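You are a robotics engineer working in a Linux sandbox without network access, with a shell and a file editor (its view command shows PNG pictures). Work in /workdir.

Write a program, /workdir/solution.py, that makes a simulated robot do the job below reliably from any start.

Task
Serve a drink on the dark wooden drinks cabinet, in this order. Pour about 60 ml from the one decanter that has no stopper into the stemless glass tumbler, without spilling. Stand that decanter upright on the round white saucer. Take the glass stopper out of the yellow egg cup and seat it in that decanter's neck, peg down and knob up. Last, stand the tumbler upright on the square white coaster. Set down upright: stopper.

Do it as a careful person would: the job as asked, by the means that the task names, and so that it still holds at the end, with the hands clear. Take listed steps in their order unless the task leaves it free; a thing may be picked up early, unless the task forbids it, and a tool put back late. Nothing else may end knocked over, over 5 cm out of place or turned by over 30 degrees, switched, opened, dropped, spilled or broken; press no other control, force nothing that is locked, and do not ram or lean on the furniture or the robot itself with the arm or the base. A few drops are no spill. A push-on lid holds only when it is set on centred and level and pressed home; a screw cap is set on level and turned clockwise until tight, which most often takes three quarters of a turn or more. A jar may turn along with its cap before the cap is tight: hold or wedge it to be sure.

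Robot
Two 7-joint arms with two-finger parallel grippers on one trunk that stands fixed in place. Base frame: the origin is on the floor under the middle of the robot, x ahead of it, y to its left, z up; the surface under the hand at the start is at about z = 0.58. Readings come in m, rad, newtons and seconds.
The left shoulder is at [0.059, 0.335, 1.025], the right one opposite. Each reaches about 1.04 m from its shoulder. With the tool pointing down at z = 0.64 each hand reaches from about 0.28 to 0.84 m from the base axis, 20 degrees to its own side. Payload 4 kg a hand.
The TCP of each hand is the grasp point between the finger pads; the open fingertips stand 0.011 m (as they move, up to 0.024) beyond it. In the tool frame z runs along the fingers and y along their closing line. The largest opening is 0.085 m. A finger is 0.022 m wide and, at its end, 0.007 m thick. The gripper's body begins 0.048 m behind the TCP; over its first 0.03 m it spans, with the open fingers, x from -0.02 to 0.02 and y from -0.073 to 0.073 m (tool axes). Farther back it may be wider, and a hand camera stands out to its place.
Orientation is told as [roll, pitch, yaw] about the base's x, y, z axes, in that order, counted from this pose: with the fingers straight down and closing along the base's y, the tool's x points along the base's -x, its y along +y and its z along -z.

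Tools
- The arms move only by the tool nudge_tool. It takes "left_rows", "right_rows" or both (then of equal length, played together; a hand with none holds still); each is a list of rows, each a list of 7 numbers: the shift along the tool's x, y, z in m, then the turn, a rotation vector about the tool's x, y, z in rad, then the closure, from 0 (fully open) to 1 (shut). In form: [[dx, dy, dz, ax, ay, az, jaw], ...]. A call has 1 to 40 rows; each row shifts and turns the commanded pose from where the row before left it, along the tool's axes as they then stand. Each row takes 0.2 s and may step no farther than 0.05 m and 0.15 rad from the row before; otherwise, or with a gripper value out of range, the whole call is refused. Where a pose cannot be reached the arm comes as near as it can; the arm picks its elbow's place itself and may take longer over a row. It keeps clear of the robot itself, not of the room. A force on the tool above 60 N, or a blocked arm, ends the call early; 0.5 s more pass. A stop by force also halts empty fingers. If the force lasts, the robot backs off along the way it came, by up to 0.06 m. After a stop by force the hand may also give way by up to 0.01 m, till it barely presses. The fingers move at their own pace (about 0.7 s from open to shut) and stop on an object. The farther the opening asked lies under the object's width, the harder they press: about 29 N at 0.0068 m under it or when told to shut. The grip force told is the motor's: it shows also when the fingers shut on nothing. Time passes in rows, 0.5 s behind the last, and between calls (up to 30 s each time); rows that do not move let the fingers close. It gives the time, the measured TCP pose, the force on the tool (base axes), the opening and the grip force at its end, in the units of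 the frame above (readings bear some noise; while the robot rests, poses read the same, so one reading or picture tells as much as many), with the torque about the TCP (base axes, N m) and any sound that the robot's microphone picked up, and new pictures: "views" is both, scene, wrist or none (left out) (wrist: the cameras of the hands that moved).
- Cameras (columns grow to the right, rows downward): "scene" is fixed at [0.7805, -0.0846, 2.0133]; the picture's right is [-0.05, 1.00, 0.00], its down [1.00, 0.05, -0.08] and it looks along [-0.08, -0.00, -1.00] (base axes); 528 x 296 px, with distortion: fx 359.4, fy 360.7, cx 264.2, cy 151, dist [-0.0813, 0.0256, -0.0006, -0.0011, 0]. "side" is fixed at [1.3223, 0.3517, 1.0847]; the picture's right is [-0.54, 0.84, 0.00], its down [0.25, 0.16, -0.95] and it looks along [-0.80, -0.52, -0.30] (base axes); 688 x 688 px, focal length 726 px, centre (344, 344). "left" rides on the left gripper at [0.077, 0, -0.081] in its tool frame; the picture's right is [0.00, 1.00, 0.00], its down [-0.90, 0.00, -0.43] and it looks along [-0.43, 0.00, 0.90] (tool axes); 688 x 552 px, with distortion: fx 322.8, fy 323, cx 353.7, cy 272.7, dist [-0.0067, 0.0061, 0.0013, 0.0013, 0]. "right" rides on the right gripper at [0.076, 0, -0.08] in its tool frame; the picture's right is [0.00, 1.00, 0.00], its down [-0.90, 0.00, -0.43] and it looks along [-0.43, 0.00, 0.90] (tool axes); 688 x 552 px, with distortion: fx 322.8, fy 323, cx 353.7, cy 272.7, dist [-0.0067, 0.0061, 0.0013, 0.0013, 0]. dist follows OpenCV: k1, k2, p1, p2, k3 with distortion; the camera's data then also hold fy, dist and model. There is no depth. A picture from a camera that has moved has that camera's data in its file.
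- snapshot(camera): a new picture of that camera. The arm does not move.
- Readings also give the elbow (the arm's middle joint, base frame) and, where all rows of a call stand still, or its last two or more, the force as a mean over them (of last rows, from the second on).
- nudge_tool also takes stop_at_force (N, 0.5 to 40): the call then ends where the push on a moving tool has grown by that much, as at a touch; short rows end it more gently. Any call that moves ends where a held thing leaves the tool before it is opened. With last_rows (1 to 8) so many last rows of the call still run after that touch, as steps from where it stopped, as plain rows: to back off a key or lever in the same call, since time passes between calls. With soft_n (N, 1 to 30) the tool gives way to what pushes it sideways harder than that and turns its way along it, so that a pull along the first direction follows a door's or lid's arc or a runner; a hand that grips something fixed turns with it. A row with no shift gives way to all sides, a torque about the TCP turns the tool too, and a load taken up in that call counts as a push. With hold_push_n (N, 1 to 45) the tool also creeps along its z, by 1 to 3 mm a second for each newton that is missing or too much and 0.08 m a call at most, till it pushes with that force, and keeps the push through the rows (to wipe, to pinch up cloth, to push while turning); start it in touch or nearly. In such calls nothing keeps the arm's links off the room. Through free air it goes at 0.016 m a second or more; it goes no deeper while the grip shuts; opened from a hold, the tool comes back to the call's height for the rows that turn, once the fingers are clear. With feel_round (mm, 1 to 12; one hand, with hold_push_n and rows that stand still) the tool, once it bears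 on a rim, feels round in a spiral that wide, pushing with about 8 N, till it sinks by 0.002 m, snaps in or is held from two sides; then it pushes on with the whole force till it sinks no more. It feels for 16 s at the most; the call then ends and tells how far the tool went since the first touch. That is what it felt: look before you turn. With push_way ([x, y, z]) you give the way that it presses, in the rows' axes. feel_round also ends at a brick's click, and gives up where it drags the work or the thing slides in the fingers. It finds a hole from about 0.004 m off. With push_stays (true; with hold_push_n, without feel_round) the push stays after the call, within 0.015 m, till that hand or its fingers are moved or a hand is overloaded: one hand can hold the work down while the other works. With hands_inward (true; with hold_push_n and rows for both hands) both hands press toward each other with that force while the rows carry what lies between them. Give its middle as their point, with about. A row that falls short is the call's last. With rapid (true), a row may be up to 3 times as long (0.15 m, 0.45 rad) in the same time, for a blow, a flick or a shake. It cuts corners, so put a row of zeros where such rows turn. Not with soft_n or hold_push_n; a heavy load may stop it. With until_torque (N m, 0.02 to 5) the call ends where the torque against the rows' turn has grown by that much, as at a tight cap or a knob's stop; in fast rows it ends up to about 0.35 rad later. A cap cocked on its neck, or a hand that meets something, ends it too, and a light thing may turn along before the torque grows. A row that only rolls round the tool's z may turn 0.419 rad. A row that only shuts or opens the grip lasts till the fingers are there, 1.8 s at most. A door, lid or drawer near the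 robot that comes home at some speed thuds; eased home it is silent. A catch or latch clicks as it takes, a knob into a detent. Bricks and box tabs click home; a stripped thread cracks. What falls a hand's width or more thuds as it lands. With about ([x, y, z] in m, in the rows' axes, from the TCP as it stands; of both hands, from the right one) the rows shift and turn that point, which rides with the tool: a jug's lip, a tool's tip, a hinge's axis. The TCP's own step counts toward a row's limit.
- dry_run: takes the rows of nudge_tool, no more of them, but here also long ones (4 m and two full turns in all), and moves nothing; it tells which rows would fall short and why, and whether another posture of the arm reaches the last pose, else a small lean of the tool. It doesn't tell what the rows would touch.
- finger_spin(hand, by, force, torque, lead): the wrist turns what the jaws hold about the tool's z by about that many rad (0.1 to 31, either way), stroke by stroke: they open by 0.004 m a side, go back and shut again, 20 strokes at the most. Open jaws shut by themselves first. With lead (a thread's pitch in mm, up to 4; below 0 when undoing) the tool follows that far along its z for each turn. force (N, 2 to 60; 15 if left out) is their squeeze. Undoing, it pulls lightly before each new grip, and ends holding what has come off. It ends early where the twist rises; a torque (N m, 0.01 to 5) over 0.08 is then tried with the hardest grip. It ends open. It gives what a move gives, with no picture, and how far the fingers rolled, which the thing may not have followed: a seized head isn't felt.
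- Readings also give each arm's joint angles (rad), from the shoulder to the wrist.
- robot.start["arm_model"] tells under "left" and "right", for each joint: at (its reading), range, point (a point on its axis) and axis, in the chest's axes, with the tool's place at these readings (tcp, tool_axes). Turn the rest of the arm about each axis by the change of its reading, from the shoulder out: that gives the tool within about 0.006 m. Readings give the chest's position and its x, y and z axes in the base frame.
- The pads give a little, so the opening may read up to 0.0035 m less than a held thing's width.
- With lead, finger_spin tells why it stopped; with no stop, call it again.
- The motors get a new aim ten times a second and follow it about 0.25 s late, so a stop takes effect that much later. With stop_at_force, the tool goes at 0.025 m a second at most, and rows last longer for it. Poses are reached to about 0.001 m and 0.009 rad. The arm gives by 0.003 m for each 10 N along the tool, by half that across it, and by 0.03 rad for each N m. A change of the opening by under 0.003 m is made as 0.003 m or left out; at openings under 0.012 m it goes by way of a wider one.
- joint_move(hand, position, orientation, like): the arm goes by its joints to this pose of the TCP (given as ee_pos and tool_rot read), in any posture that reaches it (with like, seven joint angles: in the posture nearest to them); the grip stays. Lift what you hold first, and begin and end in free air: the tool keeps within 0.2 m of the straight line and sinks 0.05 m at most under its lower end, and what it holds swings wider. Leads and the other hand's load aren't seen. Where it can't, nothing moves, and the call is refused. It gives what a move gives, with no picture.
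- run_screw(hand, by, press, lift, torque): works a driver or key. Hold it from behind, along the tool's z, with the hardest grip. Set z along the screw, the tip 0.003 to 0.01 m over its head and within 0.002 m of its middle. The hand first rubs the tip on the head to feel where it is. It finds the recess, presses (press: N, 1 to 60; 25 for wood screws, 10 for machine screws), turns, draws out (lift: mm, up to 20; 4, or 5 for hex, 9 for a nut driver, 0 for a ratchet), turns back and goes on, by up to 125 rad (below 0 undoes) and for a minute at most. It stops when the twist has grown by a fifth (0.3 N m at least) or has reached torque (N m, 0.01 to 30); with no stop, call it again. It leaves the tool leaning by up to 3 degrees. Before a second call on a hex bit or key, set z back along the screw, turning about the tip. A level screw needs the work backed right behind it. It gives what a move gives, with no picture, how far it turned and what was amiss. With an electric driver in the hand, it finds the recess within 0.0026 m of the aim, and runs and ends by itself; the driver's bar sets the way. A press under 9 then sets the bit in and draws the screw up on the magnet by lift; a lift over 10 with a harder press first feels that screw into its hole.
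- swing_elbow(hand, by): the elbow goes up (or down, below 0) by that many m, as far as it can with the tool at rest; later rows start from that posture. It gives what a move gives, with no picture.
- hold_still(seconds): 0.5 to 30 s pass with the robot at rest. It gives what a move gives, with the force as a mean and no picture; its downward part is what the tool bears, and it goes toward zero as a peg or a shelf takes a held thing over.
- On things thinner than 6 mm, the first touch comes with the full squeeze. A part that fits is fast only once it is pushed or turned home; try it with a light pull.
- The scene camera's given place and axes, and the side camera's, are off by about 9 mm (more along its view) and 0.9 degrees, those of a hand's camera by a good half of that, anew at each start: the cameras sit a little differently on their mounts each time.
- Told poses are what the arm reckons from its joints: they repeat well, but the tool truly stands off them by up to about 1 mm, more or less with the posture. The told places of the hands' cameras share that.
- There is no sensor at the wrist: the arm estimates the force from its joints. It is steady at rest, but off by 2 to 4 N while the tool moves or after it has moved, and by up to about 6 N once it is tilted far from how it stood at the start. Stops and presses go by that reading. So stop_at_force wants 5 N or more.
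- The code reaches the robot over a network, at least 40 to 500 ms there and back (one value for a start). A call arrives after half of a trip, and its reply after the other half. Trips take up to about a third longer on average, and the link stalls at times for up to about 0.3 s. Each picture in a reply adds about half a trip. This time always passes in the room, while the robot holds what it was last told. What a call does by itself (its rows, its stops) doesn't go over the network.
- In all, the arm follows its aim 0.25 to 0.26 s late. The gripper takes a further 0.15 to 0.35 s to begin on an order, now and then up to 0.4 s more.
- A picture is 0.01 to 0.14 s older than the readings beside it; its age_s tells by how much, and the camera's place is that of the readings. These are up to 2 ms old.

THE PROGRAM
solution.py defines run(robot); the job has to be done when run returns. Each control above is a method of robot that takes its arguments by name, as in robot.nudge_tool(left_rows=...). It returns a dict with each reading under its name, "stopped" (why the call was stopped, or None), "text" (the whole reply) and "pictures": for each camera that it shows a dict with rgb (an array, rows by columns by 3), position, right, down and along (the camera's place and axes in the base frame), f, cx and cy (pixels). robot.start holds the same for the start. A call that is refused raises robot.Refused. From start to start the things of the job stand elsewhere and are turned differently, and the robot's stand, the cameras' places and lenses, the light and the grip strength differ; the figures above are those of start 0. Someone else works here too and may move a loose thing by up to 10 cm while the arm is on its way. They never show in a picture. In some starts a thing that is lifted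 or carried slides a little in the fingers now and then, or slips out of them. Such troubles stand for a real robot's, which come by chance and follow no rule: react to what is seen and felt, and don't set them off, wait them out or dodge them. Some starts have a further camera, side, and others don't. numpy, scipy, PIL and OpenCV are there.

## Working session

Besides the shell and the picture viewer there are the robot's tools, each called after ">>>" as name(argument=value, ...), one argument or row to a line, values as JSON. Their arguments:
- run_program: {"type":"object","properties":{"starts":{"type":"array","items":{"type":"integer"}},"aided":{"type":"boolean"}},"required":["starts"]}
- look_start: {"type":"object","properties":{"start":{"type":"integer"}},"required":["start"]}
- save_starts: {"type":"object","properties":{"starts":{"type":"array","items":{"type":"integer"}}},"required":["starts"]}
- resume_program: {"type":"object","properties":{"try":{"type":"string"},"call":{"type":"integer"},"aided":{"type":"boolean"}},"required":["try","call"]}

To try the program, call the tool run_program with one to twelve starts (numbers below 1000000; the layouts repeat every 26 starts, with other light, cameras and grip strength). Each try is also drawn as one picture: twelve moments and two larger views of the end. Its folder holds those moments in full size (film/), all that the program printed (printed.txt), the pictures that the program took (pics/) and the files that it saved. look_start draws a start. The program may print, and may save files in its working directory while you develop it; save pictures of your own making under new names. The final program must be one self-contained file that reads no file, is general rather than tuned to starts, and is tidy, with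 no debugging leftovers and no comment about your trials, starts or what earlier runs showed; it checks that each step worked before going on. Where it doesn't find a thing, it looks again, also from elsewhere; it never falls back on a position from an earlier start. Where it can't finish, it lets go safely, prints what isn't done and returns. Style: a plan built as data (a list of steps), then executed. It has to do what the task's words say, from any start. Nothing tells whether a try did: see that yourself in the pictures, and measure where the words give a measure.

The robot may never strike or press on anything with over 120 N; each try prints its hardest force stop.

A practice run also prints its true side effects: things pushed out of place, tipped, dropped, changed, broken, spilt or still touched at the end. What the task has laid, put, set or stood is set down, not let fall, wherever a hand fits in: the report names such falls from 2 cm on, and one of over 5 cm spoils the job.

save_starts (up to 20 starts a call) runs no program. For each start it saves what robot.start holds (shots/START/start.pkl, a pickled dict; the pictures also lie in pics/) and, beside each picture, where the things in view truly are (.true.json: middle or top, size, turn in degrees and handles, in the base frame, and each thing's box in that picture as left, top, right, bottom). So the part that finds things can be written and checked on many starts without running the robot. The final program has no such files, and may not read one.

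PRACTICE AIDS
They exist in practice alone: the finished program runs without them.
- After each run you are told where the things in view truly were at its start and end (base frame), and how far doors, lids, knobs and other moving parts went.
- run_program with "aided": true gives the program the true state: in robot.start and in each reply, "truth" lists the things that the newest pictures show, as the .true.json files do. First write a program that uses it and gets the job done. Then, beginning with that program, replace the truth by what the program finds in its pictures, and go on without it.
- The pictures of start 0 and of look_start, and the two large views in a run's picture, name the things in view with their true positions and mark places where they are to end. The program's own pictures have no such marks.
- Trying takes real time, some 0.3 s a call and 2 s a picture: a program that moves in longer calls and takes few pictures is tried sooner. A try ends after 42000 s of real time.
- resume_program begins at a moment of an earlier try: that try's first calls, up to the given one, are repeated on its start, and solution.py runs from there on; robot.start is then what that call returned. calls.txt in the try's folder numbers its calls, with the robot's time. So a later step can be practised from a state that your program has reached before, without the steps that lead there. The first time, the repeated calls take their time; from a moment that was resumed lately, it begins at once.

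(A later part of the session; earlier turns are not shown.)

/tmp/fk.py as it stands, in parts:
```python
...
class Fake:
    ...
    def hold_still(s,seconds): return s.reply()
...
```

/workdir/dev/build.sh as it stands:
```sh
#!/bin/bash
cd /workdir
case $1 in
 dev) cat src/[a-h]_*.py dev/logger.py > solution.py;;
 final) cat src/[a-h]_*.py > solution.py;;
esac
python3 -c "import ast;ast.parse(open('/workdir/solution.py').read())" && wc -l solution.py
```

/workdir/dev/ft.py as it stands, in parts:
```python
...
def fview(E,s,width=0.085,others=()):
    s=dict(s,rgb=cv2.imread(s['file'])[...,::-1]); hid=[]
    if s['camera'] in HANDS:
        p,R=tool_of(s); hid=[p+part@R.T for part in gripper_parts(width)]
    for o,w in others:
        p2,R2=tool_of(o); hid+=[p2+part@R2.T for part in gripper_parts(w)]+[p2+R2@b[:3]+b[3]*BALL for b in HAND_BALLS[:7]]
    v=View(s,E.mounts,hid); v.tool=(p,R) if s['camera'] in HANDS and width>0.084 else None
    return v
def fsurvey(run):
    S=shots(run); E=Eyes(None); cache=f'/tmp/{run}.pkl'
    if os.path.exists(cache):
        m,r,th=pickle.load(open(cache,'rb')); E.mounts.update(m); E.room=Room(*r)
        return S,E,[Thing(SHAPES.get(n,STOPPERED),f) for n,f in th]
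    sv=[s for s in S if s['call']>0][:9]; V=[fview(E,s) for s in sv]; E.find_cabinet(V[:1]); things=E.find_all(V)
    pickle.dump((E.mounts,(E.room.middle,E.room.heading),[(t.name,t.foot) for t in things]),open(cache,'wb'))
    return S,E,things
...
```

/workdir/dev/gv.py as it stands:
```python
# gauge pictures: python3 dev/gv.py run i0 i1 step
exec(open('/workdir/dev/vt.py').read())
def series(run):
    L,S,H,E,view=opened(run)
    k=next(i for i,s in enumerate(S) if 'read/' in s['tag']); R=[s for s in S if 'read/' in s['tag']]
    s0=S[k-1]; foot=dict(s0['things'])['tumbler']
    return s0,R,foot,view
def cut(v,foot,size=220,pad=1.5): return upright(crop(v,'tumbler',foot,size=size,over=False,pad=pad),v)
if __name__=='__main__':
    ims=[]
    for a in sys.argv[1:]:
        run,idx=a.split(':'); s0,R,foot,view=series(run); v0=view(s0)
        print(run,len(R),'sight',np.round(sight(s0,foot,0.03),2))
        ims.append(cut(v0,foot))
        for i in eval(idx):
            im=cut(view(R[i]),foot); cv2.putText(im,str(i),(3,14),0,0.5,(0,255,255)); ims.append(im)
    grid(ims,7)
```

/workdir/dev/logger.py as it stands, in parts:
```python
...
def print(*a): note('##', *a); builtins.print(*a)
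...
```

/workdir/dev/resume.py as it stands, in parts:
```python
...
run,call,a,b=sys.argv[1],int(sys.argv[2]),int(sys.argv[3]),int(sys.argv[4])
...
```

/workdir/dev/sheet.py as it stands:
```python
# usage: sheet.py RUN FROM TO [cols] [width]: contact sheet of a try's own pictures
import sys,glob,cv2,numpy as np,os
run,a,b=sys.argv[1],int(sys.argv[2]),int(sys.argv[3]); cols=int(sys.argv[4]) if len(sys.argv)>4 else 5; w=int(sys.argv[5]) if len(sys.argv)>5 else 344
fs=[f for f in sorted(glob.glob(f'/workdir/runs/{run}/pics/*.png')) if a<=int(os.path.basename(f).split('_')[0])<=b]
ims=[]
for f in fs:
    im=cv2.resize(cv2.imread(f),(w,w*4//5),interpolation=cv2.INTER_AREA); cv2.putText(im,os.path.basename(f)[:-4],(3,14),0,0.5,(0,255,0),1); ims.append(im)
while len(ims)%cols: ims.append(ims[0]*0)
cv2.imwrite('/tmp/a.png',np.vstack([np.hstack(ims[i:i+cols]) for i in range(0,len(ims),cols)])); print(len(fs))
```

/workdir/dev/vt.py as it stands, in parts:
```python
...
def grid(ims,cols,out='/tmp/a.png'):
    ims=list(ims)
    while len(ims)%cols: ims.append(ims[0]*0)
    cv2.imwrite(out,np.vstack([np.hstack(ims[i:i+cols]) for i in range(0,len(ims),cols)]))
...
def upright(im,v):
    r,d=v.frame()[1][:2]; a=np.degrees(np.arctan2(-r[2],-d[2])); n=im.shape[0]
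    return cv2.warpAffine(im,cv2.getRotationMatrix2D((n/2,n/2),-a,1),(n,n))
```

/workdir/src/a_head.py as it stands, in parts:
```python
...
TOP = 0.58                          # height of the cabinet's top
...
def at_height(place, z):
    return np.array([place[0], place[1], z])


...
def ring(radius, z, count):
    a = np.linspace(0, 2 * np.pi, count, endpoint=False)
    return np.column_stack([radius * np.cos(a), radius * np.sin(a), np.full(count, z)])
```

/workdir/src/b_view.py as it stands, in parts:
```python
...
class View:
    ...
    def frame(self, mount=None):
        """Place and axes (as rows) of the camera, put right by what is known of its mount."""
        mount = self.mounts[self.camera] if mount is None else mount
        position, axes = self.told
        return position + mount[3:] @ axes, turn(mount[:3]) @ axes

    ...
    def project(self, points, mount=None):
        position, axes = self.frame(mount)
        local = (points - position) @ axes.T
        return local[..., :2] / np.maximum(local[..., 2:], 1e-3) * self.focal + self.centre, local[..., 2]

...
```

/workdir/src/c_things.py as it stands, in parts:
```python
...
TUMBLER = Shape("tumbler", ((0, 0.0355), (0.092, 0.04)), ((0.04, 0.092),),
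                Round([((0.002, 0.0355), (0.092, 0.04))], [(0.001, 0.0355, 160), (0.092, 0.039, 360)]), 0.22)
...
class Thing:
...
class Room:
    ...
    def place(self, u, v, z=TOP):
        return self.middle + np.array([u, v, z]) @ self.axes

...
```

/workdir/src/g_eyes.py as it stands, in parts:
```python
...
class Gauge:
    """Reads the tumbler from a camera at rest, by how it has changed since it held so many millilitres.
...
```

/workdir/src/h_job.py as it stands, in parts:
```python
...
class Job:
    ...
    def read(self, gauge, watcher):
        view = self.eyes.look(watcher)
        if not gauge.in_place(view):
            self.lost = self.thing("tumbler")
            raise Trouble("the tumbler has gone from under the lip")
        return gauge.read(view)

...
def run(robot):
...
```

View /workdir/runs/025_start99/film.png

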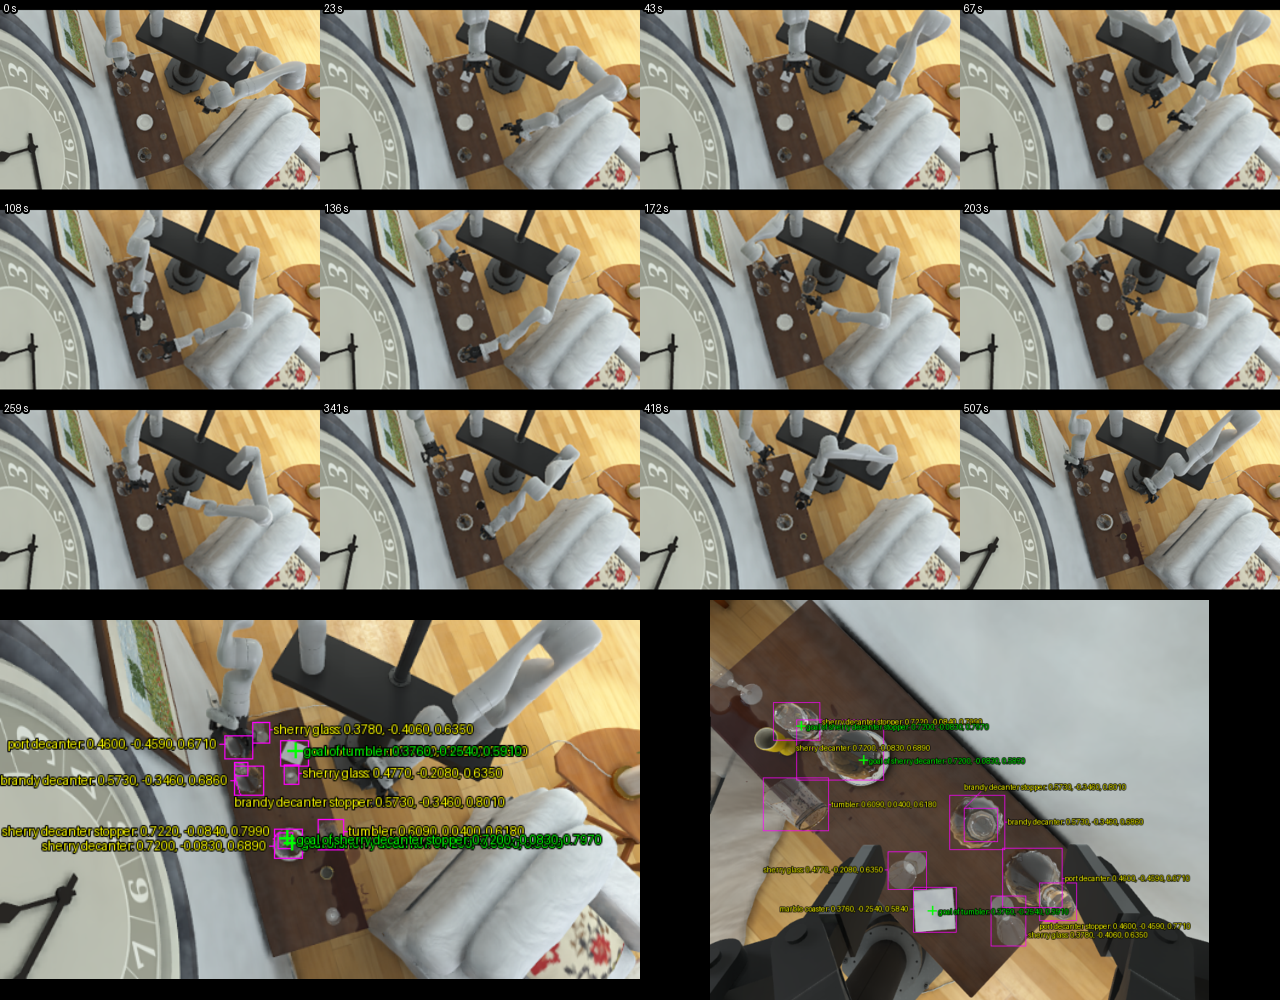

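```bash
cd /workdir && python3 dev/sheet.py 025_start99 243 276 3 460 && ls runs/025_start99/film && cat runs/025_start99/printed.txt
```

```text
9
00_0s.png
01_23s.png
02_43s.png
03_67s.png
04_108s.png
05_136s.png
06_172s.png
07_203s.png
08_259s.png
09_341s.png
10_418s.png
11_507s.png
stand the tumbler on the coaster: the left hand did not get there: stopped in row 7 (left hand): the held thing left the tool; the commanded pose is now the measured one
stand the tumbler on the coaster: the tumbler slipped out of the fingers
stand the tumbler on the coaster: there is no way to move it from where it is
stand the tumbler on the coaster: there is no way to move it from where it is
stand the tumbler on the coaster: there is no way to move it from where it is
stand the tumbler on the coaster: there is no way to move it from where it is
stand the tumbler on the coaster: there is no way to move it from where it is
stand the tumbler on the coaster: there is no way to move it from where it is
not done: stand the tumbler on the coaster; take the hands clear
```

View /tmp/a.png

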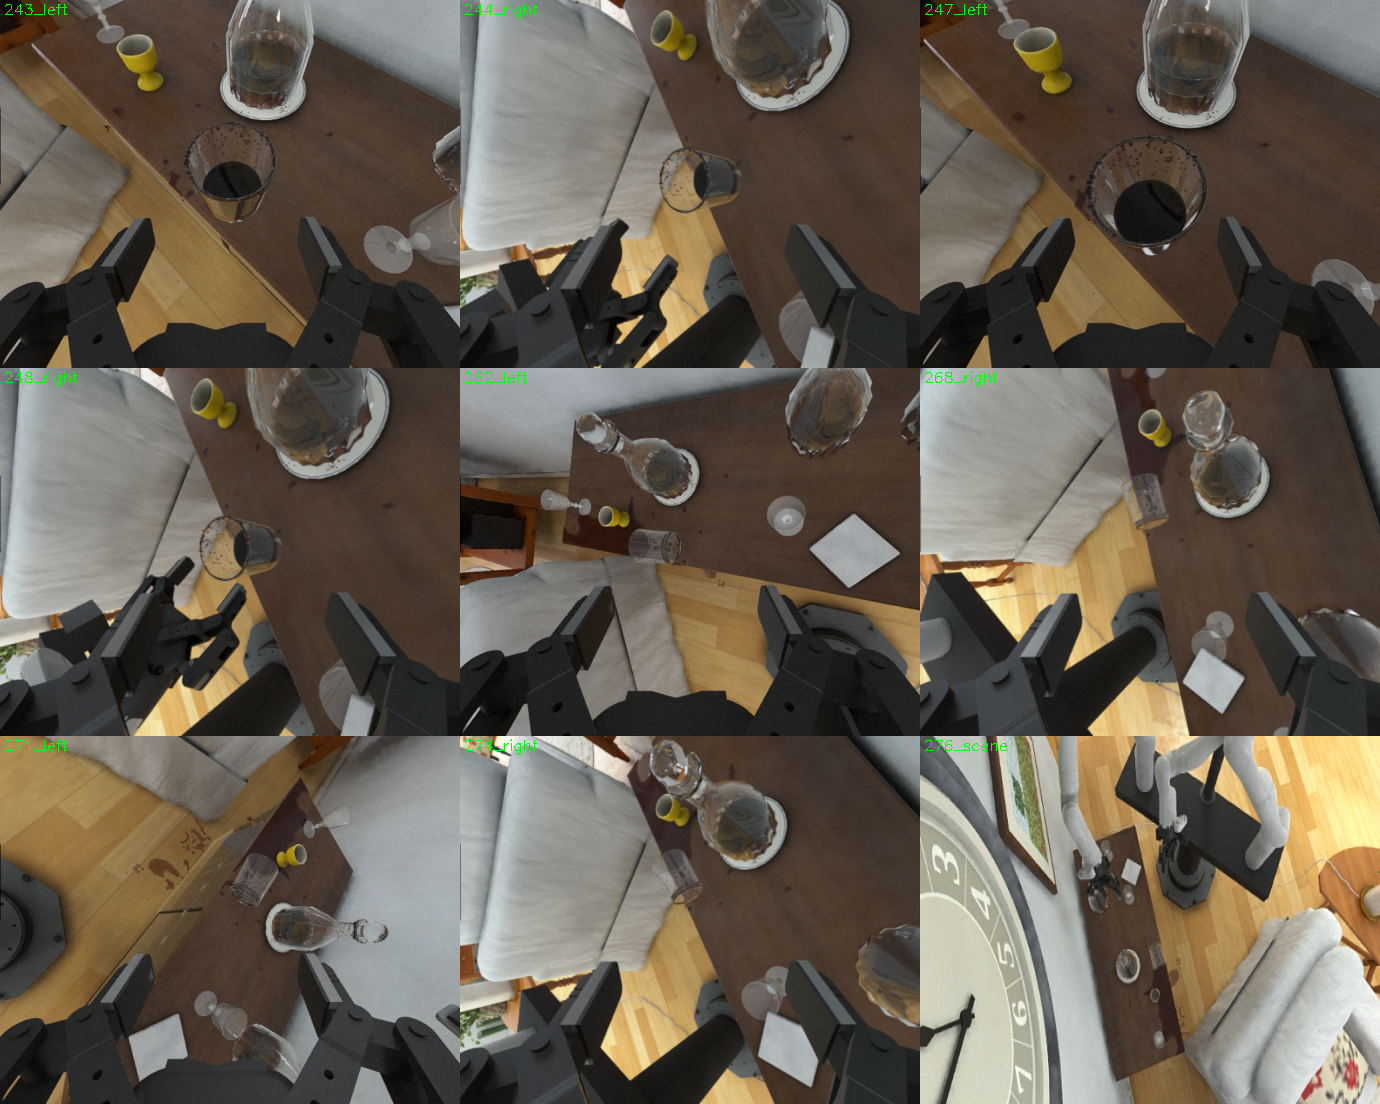

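```bash
cd /workdir && cat dev/gend.py; cat dev/vt.py; cat dev/resume.py; python3 - <<'EOF'
import cv2, numpy as np
ims=[]
for s in (89,91,93,94,95,97,98,101,105):
    im=cv2.imread(f'/workdir/runs/025_start{s}/film.png')[600:1000,640:1280].copy()
    cv2.putText(im,str(s),(5,25),0,0.9,(0,255,0),2); ims.append(im)
cv2.imwrite('/tmp/b.png',np.vstack([np.hstack(ims[i:i+3]) for i in (0,3,6)]))
EOF
```

```text
# last gauge picture of each run, with the outline that 60 ml would have
exec(open('/workdir/dev/gv.py').read().split("if __name__")[0])
ims=[]
for run in sys.argv[1:]:
    try: s0,R,foot,view=series(run)
    except Exception as e: print(run,repr(e)[:40]); continue
    g=Gauge(Thing(TUMBLER,foot),view(s0),0); r=[g.read(view(s)) for s in R[-8:]]; v=view(R[-1]); f=np.median(g.floors or [0.012])
    uv=v.project(foot+ring(0.042,0.03,12))[0]; c=uv.mean(0); k=180/np.ptp(uv,axis=0).max(); M=np.array([[k,0,110-k*c[0]],[0,k,110-k*c[1]]])
    im=cv2.warpAffine(v.rgb[:,:,::-1].copy(),M,(220,220),flags=cv2.INTER_CUBIC); im=(255*(im/im.max())**0.7).astype(np.uint8)
    for q in v.project(foot+ring(0.034,f+0.0168,20))[0]*k+M[:,2]: cv2.circle(im,(int(q[0]*16),int(q[1]*16)),16,(0,255,255),-1,cv2.LINE_AA,4)
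    im=upright(im,v); cv2.putText(im,'%s %d'%(run[9:],r[-1]),(3,14),0,0.5,(0,255,0)); ims.append(im)
grid(ims,min(7,len(ims)))
# vision test helpers
import sys,time; sys.path.insert(0,'/workdir/dev')
import logs
import glob
for _f in sorted(glob.glob('/workdir/src/[a-g]_*.py')): exec(compile(open(_f).read(),_f,'exec'))
STOPPERED=decanter_shape(0.21,True)
SHAPES={x.name:x for x in (DECANTER,TUMBLER,STOPPER,EGG_CUP,SAUCER,COASTER,GLASS)}
exec(open('/workdir/dev/world.py').read())
def tr(s,name,key='known'):
    return [t for t in s[key] if t['name']==name]
def tfoot(t):
    return at_height(t['top'],TOP) if 'top' in t else at_height(t['centre'],t['foot_top_z'][0])
def draw(view,P,im=None,col=(0,0,255),k=1):
    if im is None: im=cv2.resize(view.rgb[:,:,::-1].astype(np.uint8),None,fx=k,fy=k,interpolation=cv2.INTER_CUBIC)
    for u,v in view.project(np.asarray(P).reshape(-1,3))[0]:
        if abs(u)<3000 and abs(v)<3000: cv2.circle(im,(int(((u+.5)*k-.5)*16),int(((v+.5)*k-.5)*16)),14,col,-1,cv2.LINE_AA,4)
    return im
def side(view,foot,w=0.07,z0=-0.01,z1=0.22,s=4000,grid=True):
    d=(foot-view.frame()[0])*[1,1,0]; d/=np.linalg.norm(d); r=np.array([d[1],-d[0],0])
    a=np.arange(-w,w,1/s); z=np.arange(z1,z0,-1/s)
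    P=foot+a[None,:,None]*r+z[:,None,None]*UP
    uv=view.project(P)[0].astype(np.float32)
    im=cv2.remap(view.rgb[:,:,::-1].copy(),uv,None,cv2.INTER_CUBIC).clip(0,255).astype(np.uint8)
    if grid:
      for zz in np.arange(0,z1,0.01):
        y=int((z1-zz)*s); cv2.putText(im,'%d'%round(zz*1000),(2,y+4),0,0.4,(0,0,255))
        for aa in np.arange(-0.06,0.061,0.01): cv2.circle(im,(int((aa+w)*s),y),1,(0,0,255),-1)
    return im
import pickle
MOUNTS=pickle.load(open('/workdir/dev/mounts.pkl','rb'))
def sight(s,foot,z):
    d=foot+z*UP-s['position']; return np.linalg.norm(d),np.degrees(np.arctan2(-d[2],np.hypot(*d[:2]))),d@s['along']/np.linalg.norm(d), (d@s['down'])/(d@s['along'])
NAMES={'decanter':'sherry decanter','tumbler':'tumbler','stopper':'sherry decanter stopper','coaster':'marble coaster','saucer':'saucer','stemmed glass':'sherry glass','egg cup':'sherry decanter stopper'}
def true_foot(s,name):
    f=tfoot(tr(s,NAMES[name])[0]); return at_height(f,TOP) if name=='egg cup' else f
def crop(v,name,foot,up=UP,size=300,over=True,pad=1.25):
    P,N,E=SHAPES[name].outline(foot[None],np.array([up]),v.eye); P=P[0][E[0]]; uv=v.project(P)[0]
    c=(uv.max(0)+uv.min(0))/2; r=(uv.max(0)-uv.min(0)).max()/2*pad; k=size/2/r
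    M=np.array([[k,0,size/2-k*c[0]],[0,k,size/2-k*c[1]]]); im=cv2.warpAffine(v.rgb[:,:,::-1].copy(),M,(size,size),flags=cv2.INTER_CUBIC)
    if over:
        seen=v.at(v.depth,P)[1]
        for q,ok in zip(uv*k+M[:,2],seen): cv2.circle(im,(int(q[0]*16),int(q[1]*16)),18,(0,0,255) if ok else (255,0,0),-1,cv2.LINE_AA,4)
    return im
def grid(ims,cols,out='/tmp/a.png'):
    ims=list(ims)
    while len(ims)%cols: ims.append(ims[0]*0)
    cv2.imwrite(out,np.vstack([np.hstack(ims[i:i+cols]) for i in range(0,len(ims),cols)]))
class Stub(Hands):
    def __init__(s,start): s.arms={h:Arm(start['arm_model'][h],np.array(start['chest position'])) for h in HANDS}
    def set(s,shot): s.readings=shot['state']; s.shot=shot
    def picture(s,c): return logs.dec(s.shot)
def replay(run):
    L,S=logs.load(run); H=Stub(L[0][3]); E=Eyes(H)
    def view(s):
        H.set(s); return E.look(s['camera'])
    return L,S,H,E,view
def toolview(s,mounts):
    s=logs.dec(s); h=s['camera']; p=np.array(s['state'][h+'_ee_pos']); R=axes_of(s['state'][h+'_tool_rot'])
    return View(dict(s,position=(s['position']-p)@R,**{k:s[k]@R for k in ('right','down','along')}),mounts)

def surveyed(run):
    L,S,H,E,view=replay(run); sv=[s for s in S if 'survey' in s['tag'] and s['camera'] in HANDS]
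    scene=view(S[0]); V=[view(s) for s in sv]; E.find_cabinet([scene]); things=E.find_all(V+[scene])
    return L,S,H,E,view,things

def opened(run):
    L,S,H,E,view0=replay(run); E.room=truth_world(next(s['known'] for s in S if s['things'] and len(s['things'])>9 and s['things'][0][0]!='unknown'))[0]
    def view(s):
        E.mounts.update(s['mounts']); return view0(s)
    return L,S,H,E,view
def held(s):
    h,n,foot,up=s['hold']; p=np.array(s['state'][h+'_ee_pos']); R=axes_of(s['state'][h+'_tool_rot']); return p+R@foot,R@up,p,R
def upright(im,v):
    r,d=v.frame()[1][:2]; a=np.degrees(np.arctan2(-r[2],-d[2])); n=im.shape[0]
    return cv2.warpAffine(im,cv2.getRotationMatrix2D((n/2,n/2),-a,1),(n,n))
# usage: resume.py RUN CALL FIRST_STEP LAST_STEP [extra code file]; writes solution.py
exec(open('/workdir/dev/vt.py').read())
import subprocess
run,call,a,b=sys.argv[1],int(sys.argv[2]),int(sys.argv[3]),int(sys.argv[4])
L,S,H,E,view=opened(run); s=[s for s in S if s['call']<=call][-1]; st={}
for l in L[:call+1]: st.update({k:v for k,v in l[3].items() if k not in('truth','text')})
clo={h:0.0 for h in HANDS}
for l in L[:call+1]:
    for h in HANDS:
        if h+'_rows' in l[2]: clo[h]=l[2][h+'_rows'][-1][-1]
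STATE=dict(readings=st,things=s['things'],mounts=s['mounts'],hold=s['hold'],room=(E.room.middle,E.room.heading),closure=clo,known=s['known'])
subprocess.run(['/workdir/dev/build.sh','dev'])
open('/workdir/solution.py','a').write('''
STATE = pickle.loads(%r)
def plain_run(robot):
    robot.start = {**STATE['readings'], **robot.start}; robot.known = STATE['known']; robot.state = {**STATE['readings'], **robot.state}
    job = Job(robot); job.room = job.eyes.room = Room(*STATE['room']); job.eyes.mounts.update(STATE['mounts']); job.hands.closure = STATE['closure']
    shapes = {x.name: x for x in (DECANTER, TUMBLER, STOPPER, EGG_CUP, SAUCER, COASTER, GLASS, decanter_shape(0.21, True))}
    job.things = [Thing(shapes[n], f) for n, f in STATE['things']]; job.poured = %d
    if STATE['hold']:
        h, n, foot, up = STATE['hold']; job.hold = Hold(h, job.thing(n), foot, up, job.hands.width(h), None, True)
%s
    for step in PLAN[%d:%d]:
        if not job.accomplish(step): job.give_up(WAYS_OUT); print('not done', step.text); break
    print('\\n'.join(NOTES))
'''%(pickle.dumps(STATE),60*(a>1),open(sys.argv[5]).read() if len(sys.argv)>5 else '',a,b+1))
```

View /tmp/b.png

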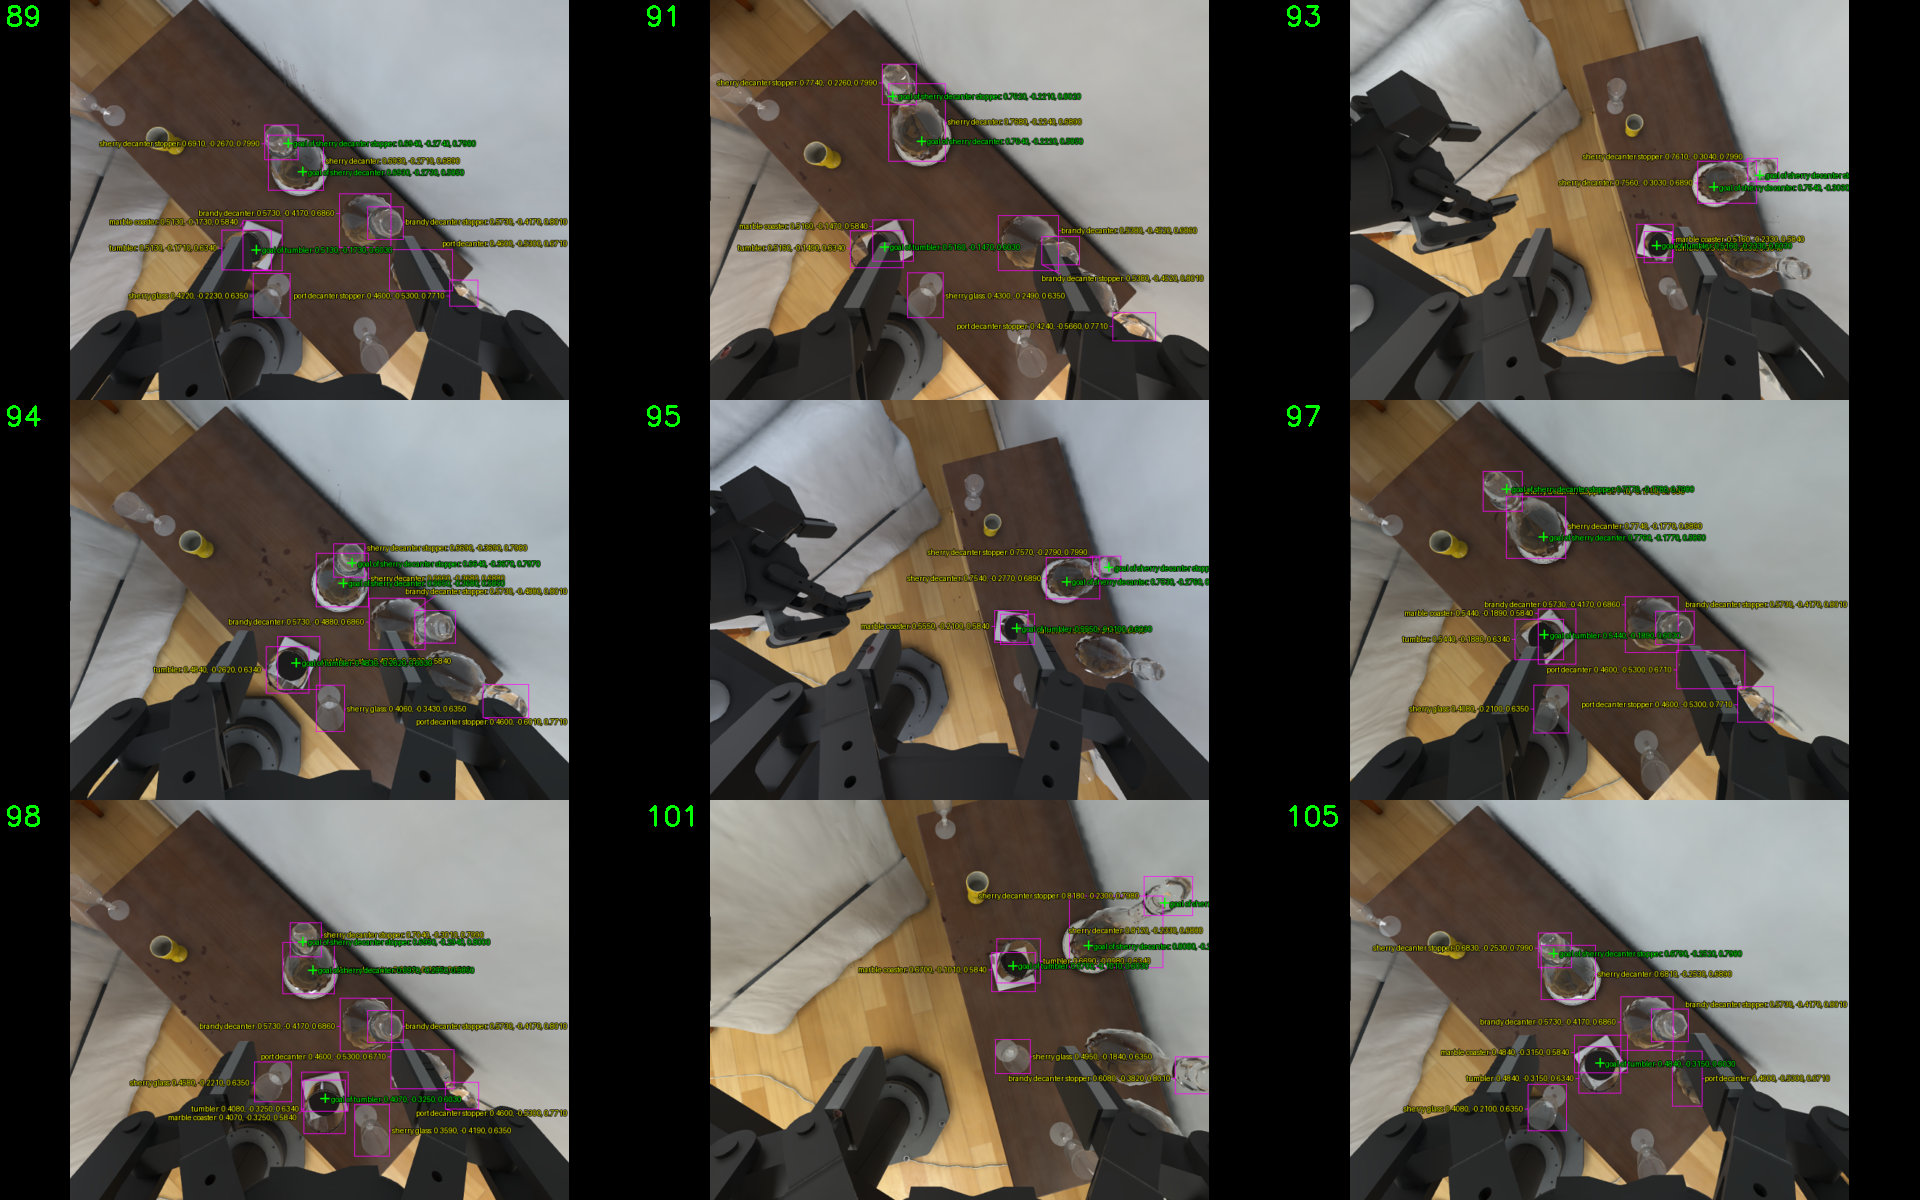

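```bash
cd /workdir && cat > dev/fend.py <<'EOF'
# last gauge picture of final-build tries, with the ring that 60 ml would have
exec(open('/workdir/dev/ft.py').read())
from multiprocessing import Pool
def one(run):
    S,E,things=fsurvey(run)
    best=[];cur=[]
    for s in S:
        if cur and s['camera']==cur[-1]['camera'] and np.linalg.norm(s['position']-cur[-1]['position'])<0.002: cur.append(s)
        else: cur=[s]
        if len(cur)>len(best): best=list(cur)
    v0=fview(E,best[2]); v=fview(E,best[-1])
    eye,ax=v0.frame(); aim=eye+ax[2]*(TOP+0.03-eye[2])/ax[2][2]
    fit,foot=E.place(TUMBLER,[v0],at_height(aim,TOP),0.04)
    g=Gauge(Thing(TUMBLER,foot),v0,0); r=[g.read(fview(E,s)) for s in best[-8:]]; f=np.median(g.floors or [0.012])
    uv=v.project(foot+ring(0.042,0.03,12))[0]; c=uv.mean(0); k=290/np.ptp(uv,axis=0).max(); M=np.array([[k,0,170-k*c[0]],[0,k,170-k*c[1]]])
    im=cv2.warpAffine(v.rgb[:,:,::-1].copy(),M,(340,340),flags=cv2.INTER_CUBIC); im=(255*(im/im.max())**0.7).astype(np.uint8)
    for q in v.project(foot+ring(0.034,f+0.0168,20))[0]*k+M[:,2]: cv2.circle(im,(int(q[0]*16),int(q[1]*16)),22,(0,255,255),-1,cv2.LINE_AA,4)
    im=upright(im,v); cv2.putText(im,'%s %d'%(run[9:],r[-1]),(3,18),0,0.6,(0,255,0),2); print(run,len(best),round(fit,2),np.round(r[-3:]),flush=True); return im
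cv2.setNumThreads(1)
with Pool(5) as p: grid(p.map(one,sys.argv[1:]),5)
EOF
OMP_NUM_THREADS=1 OPENBLAS_NUM_THREADS=1 timeout 560 python3 dev/fend.py $(for s in 89 91 93 94 95 97 98 99 101 105; do echo 025_start$s; done)
```

```text
025_start93 32 0.33 [63. 63. 63.]
025_start95 38 0.42 [62. 62. 62.]
025_start91 31 0.29 [57. 57. 57.]
025_start94 51 0.18 [186. 186. 186.]
025_start89 38 0.19 [ 58. 186.  57.]
025_start99 37 0.34 [59. 59. 60.]
025_start98 30 0.37 [65. 65. 65.]
025_start97 41 0.41 [65. 65. 65.]
025_start105 37 0.47 [57. 57. 57.]
025_start101 33 0.39 [60. 60. 59.]
```

View /tmp/a.png

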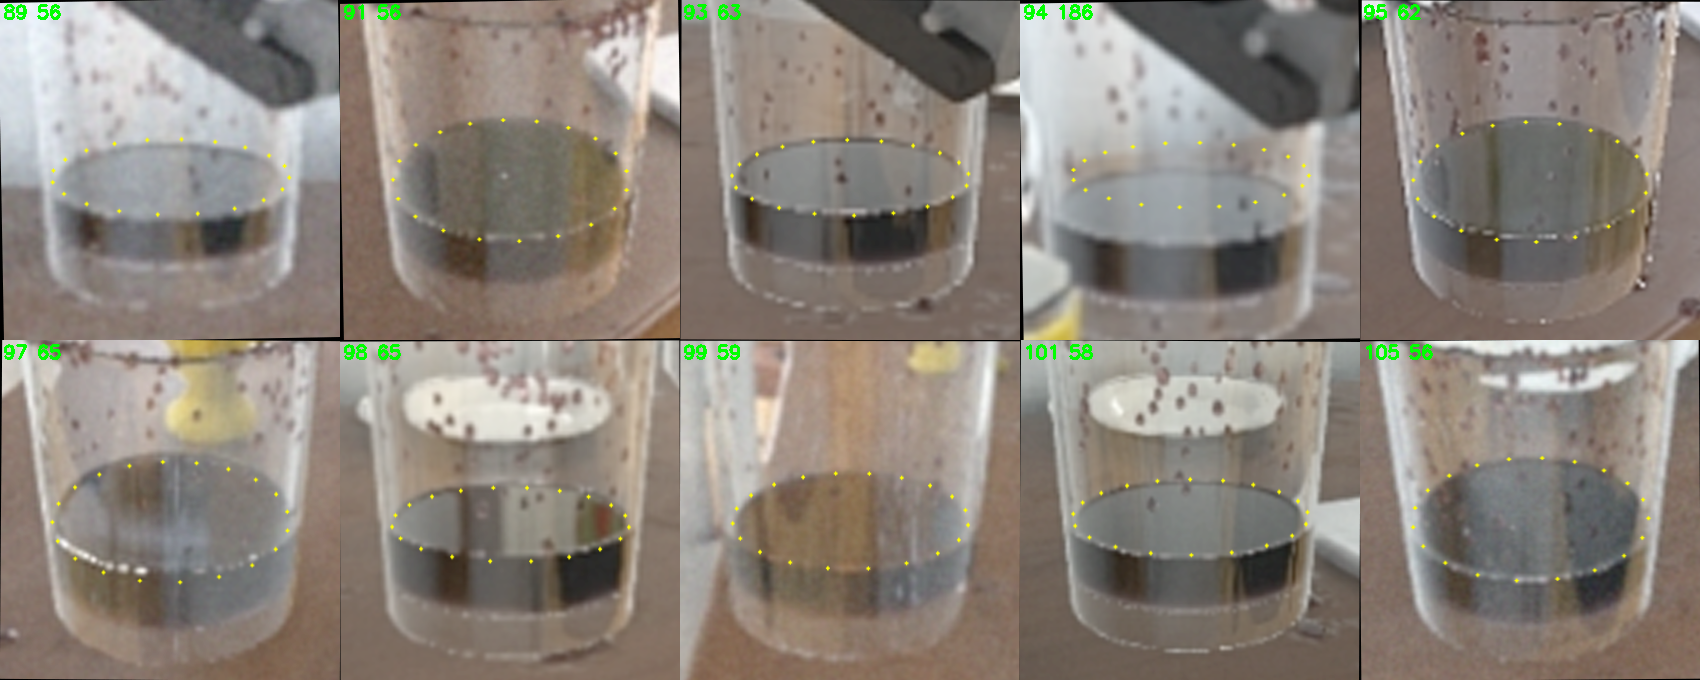

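```bash
cd /workdir && cat > /tmp/c94.py <<'EOF'
exec(open('/workdir/dev/ft.py').read())
ims=[]
for run,true in (('025_start94',(0.777,-0.21)),('025_start89',(0.842,-0.184))):
    S,E,things=fsurvey(run); best=[];cur=[]
    for s in S:
        if cur and s['camera']==cur[-1]['camera'] and np.linalg.norm(s['position']-cur[-1]['position'])<0.002: cur.append(s)
        else: cur=[s]
        if len(cur)>len(best): best=list(cur)
    v0=fview(E,best[2]); v=fview(E,best[-1]); eye,ax=v0.frame(); print('aimed at',eye+ax[2]*(TOP+0.03-eye[2])/ax[2][2],[t.foot for t in things if t.name=='tumbler'])
    foot=at_height(true,TOP)
    g=Gauge(Thing(TUMBLER,foot),v0,0); g.seen&=g.enters<0.045
    r=[g.read(fview(E,s)) for s in best[-8:]]; f=np.median(g.floors or [0.012]); print(run,np.round(r),f)
    uv=v.project(foot+ring(0.042,0.03,12))[0]; c=uv.mean(0); k=380/np.ptp(uv,axis=0).max(); M=np.array([[k,0,250-k*c[0]],[0,k,250-k*c[1]]])
    im=cv2.warpAffine(v.rgb[:,:,::-1].copy(),M,(500,500),flags=cv2.INTER_CUBIC); im=(255*(im/im.max())**0.7).astype(np.uint8)
    for z,col in ((f+0.0168,(0,255,255)),(0,(0,0,255))):
        for q in v.project(foot+ring(0.034,z,20))[0]*k+M[:,2]: cv2.circle(im,(int(q[0]*16),int(q[1]*16)),28,col,-1,cv2.LINE_AA,4)
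    ims.append(upright(im,v))
grid(ims,2)
EOF
python3 /tmp/c94.py
```

```text
aimed at [ 0.76523566 -0.19172094  0.61      ] [array([ 0.77698531, -0.21051438,  0.58      ])]
025_start94 [63. 65. 67. 69. 70. 68. 68. 68.] 0.0117
aimed at [ 0.82354902 -0.16756366  0.61      ] [array([ 0.84241046, -0.18315169,  0.58      ])]
025_start89 [37. 44. 52. 58. 61. 58. 58. 58.] 0.0097
```

View /tmp/a.png

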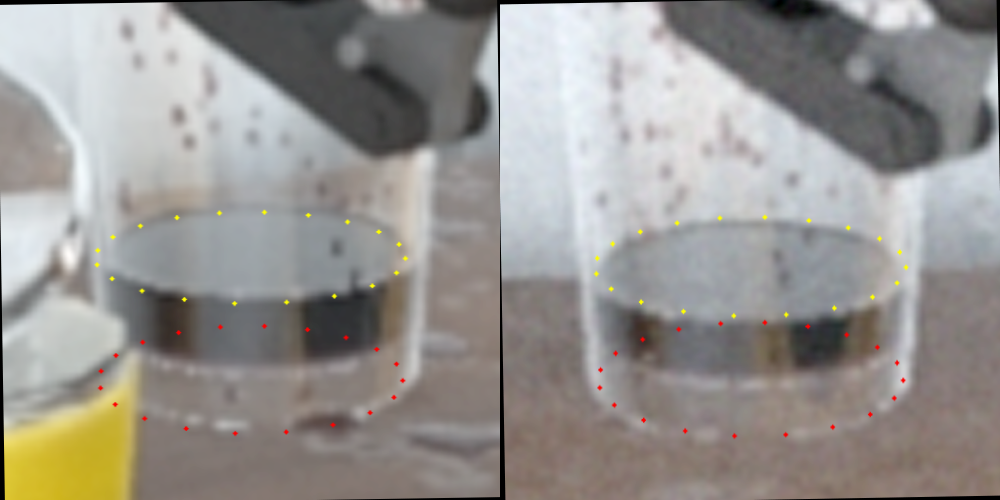

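```bash
cd /workdir && cp solution.py /workdir/dev/final_025.py && cat > solution.py <<'EOF'
def run(robot):
    print(robot.start["text"])
    robot.hold_still(seconds=0.5)
    for camera in ("left", "right"):
        robot.snapshot(camera=camera)
    print(robot.hold_still(seconds=0.5)["text"])
EOF
```

```text
(no output)
```

>>> resume_program(
  try="025_start99",
  call=219,
)

```text
start 99: the program ran to its end; ended at 422 s after 4 calls; force stops 0; side effects: tumbler is still touched; picture: runs/026_start99/film.png
truly, at the start (base frame, m): sherry decanter middle [0.937, 0.039, 0.681], turned 61.0 degrees; tumbler middle [0.545, -0.034, 0.626], turned 121.0 degrees; saucer top [0.72, -0.083, 0.585], turned 136.0 degrees; sherry decanter stopper middle [0.749, 0.099, 0.651], turned -45.0 degrees; marble coaster middle [0.376, -0.254, 0.584], turned -175.0 degrees; brandy decanter stopper middle [0.573, -0.346, 0.801], turned -45.0 degrees; port decanter stopper middle [0.46, -0.459, 0.771], turned -45.0 degrees; brandy decanter middle [0.573, -0.346, 0.686], turned -45.0 degrees; sherry glass middle [0.477, -0.208, 0.635], turned -45.0 degrees; port decanter middle [0.46, -0.459, 0.671], turned -45.0 degrees; sherry glass middle [0.378, -0.406, 0.635], turned -45.0 degrees
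truly, at the end (base frame, m): sherry decanter middle [0.72, -0.083, 0.689], turned 41.0 degrees; tumbler middle [0.545, -0.034, 0.64], turned 121.0 degrees; saucer top [0.72, -0.083, 0.585], turned 136.0 degrees; sherry decanter stopper middle [0.722, -0.084, 0.799], turned -58.0 degrees; marble coaster middle [0.376, -0.254, 0.584], turned -175.0 degrees; port decanter stopper middle [0.46, -0.459, 0.771], turned -45.0 degrees; sherry glass middle [0.378, -0.406, 0.635], turned -45.0 degrees; port decanter middle [0.46, -0.459, 0.671], turned -45.0 degrees; sherry glass middle [0.477, -0.208, 0.635], turned -45.0 degrees; blue-rimmed saucer middle [0.72, -0.083, 0.589], turned 136.0 degrees; brandy decanter stopper middle [0.573, -0.346, 0.801], turned -45.0 degrees; brandy decanter middle [0.573, -0.346, 0.686], turned -45.0 degrees; egg cup middle [0.75, 0.099, 0.611], turned -45.0 degrees; sherry glass middle [0.88, 0.195, 0.635], turned -45.0 degrees
truly, parts that move: right glass slider slides from 0 (shut) to 360 (open) mm: 0 at the start, 0 to 0 on the way, 0 at the end; left glass slider slides from 0 (shut) to 360 (open) mm: 0 at the start, 0 to 0 on the way, 0 at the end
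t: 419.6
left_ee_pos: [0.5435, -0.0337, 0.6653]
left_tool_rot: [-0.002, 0.871, 3.133]
left_ft_force: [0.2, 1.6, -4.0]
left_wrist_torque: [0.06, -0.19, -0.24]
left_gripper_width: 0.0784
left_grip_force: 31.6
left_joint angles: [1.011, 1.203, 0.058, 1.796, -1.077, -0.752, 0.133]
left_elbow: [0.274, -0.0, 1.1759]
right_ee_pos: [0.3732, -0.3805, 0.7868]
right_tool_rot: [0.004, -0.428, 1.546]
right_ft_force: [0.1, 0.9, -1.8]
right_wrist_torque: [-0.04, 0.02, 0.01]
right_gripper_width: 0.0852
right_grip_force: 0.0
right_joint angles: [-0.531, 0.637, -0.01, 2.15, 2.527, -0.667, 2.615]
right_elbow: [0.2731, -0.4609, 1.3627]
left joints allow a turn about the tool's z of: [5.934, -4.538]
chest position: [0.0001, -0.0002, 1.0248]
chest axes: [[1.0, 0.0, -0.0001], [0.0, 1.0, 0.0], [0.0001, 0.0, 1.0]]
t: 422.1
left_ee_pos: [0.5436, -0.0337, 0.6653]
left_tool_rot: [0.0, 0.871, 3.133]
left_ft_force: [0.2, 1.6, -3.9]
left_mean force: [0.25, 1.64, -3.92]
left_wrist_torque: [0.05, -0.18, -0.22]
left_gripper_width: 0.0784
left_grip_force: 31.7
left_joint angles: [1.011, 1.203, 0.058, 1.796, -1.077, -0.752, 0.133]
left_elbow: [0.274, -0.0, 1.1759]
right_ee_pos: [0.3732, -0.3805, 0.7868]
right_tool_rot: [0.004, -0.428, 1.546]
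right_ft_force: [0.1, 0.9, -1.8]
right_mean force: [0.16, 0.99, -1.78]
right_wrist_torque: [-0.04, 0.02, 0.02]
right_gripper_width: 0.0852
right_grip_force: 0.1
right_joint angles: [-0.531, 0.637, -0.01, 2.15, 2.527, -0.667, 2.615]
right_elbow: [0.2731, -0.4609, 1.3627]
chest position: [0.0001, -0.0002, 1.0248]
chest axes: [[1.0, 0.0, -0.0001], [0.0, 1.0, 0.0], [0.0001, 0.0, 1.0]]
```

```bash
cd /workdir && cp dev/final_025.py solution.py && wc -l solution.py && ls runs | tail -3
```

```text
1887 solution.py
025_start98
025_start99
026_start99
```

```bash
cd /workdir && cmp solution.py dev/final_025.py && cmp solution.py runs/025_start99/solution.py && echo "solution.py is the version of batch 025"; ls runs/026_start99/pics; python3 - <<'EOF'
import cv2, glob, numpy as np
fs=sorted(glob.glob('/workdir/runs/026_start99/pics/*.png'))[-2:]
print(fs); cv2.imwrite('/tmp/a.png',np.hstack([cv2.imread(f) for f in fs]))
EOF
```

```text
solution.py is the version of batch 025
257_left.json
257_left.png
258_right.json
258_right.png
['/workdir/runs/026_start99/pics/257_left.png', '/workdir/runs/026_start99/pics/258_right.png']
```

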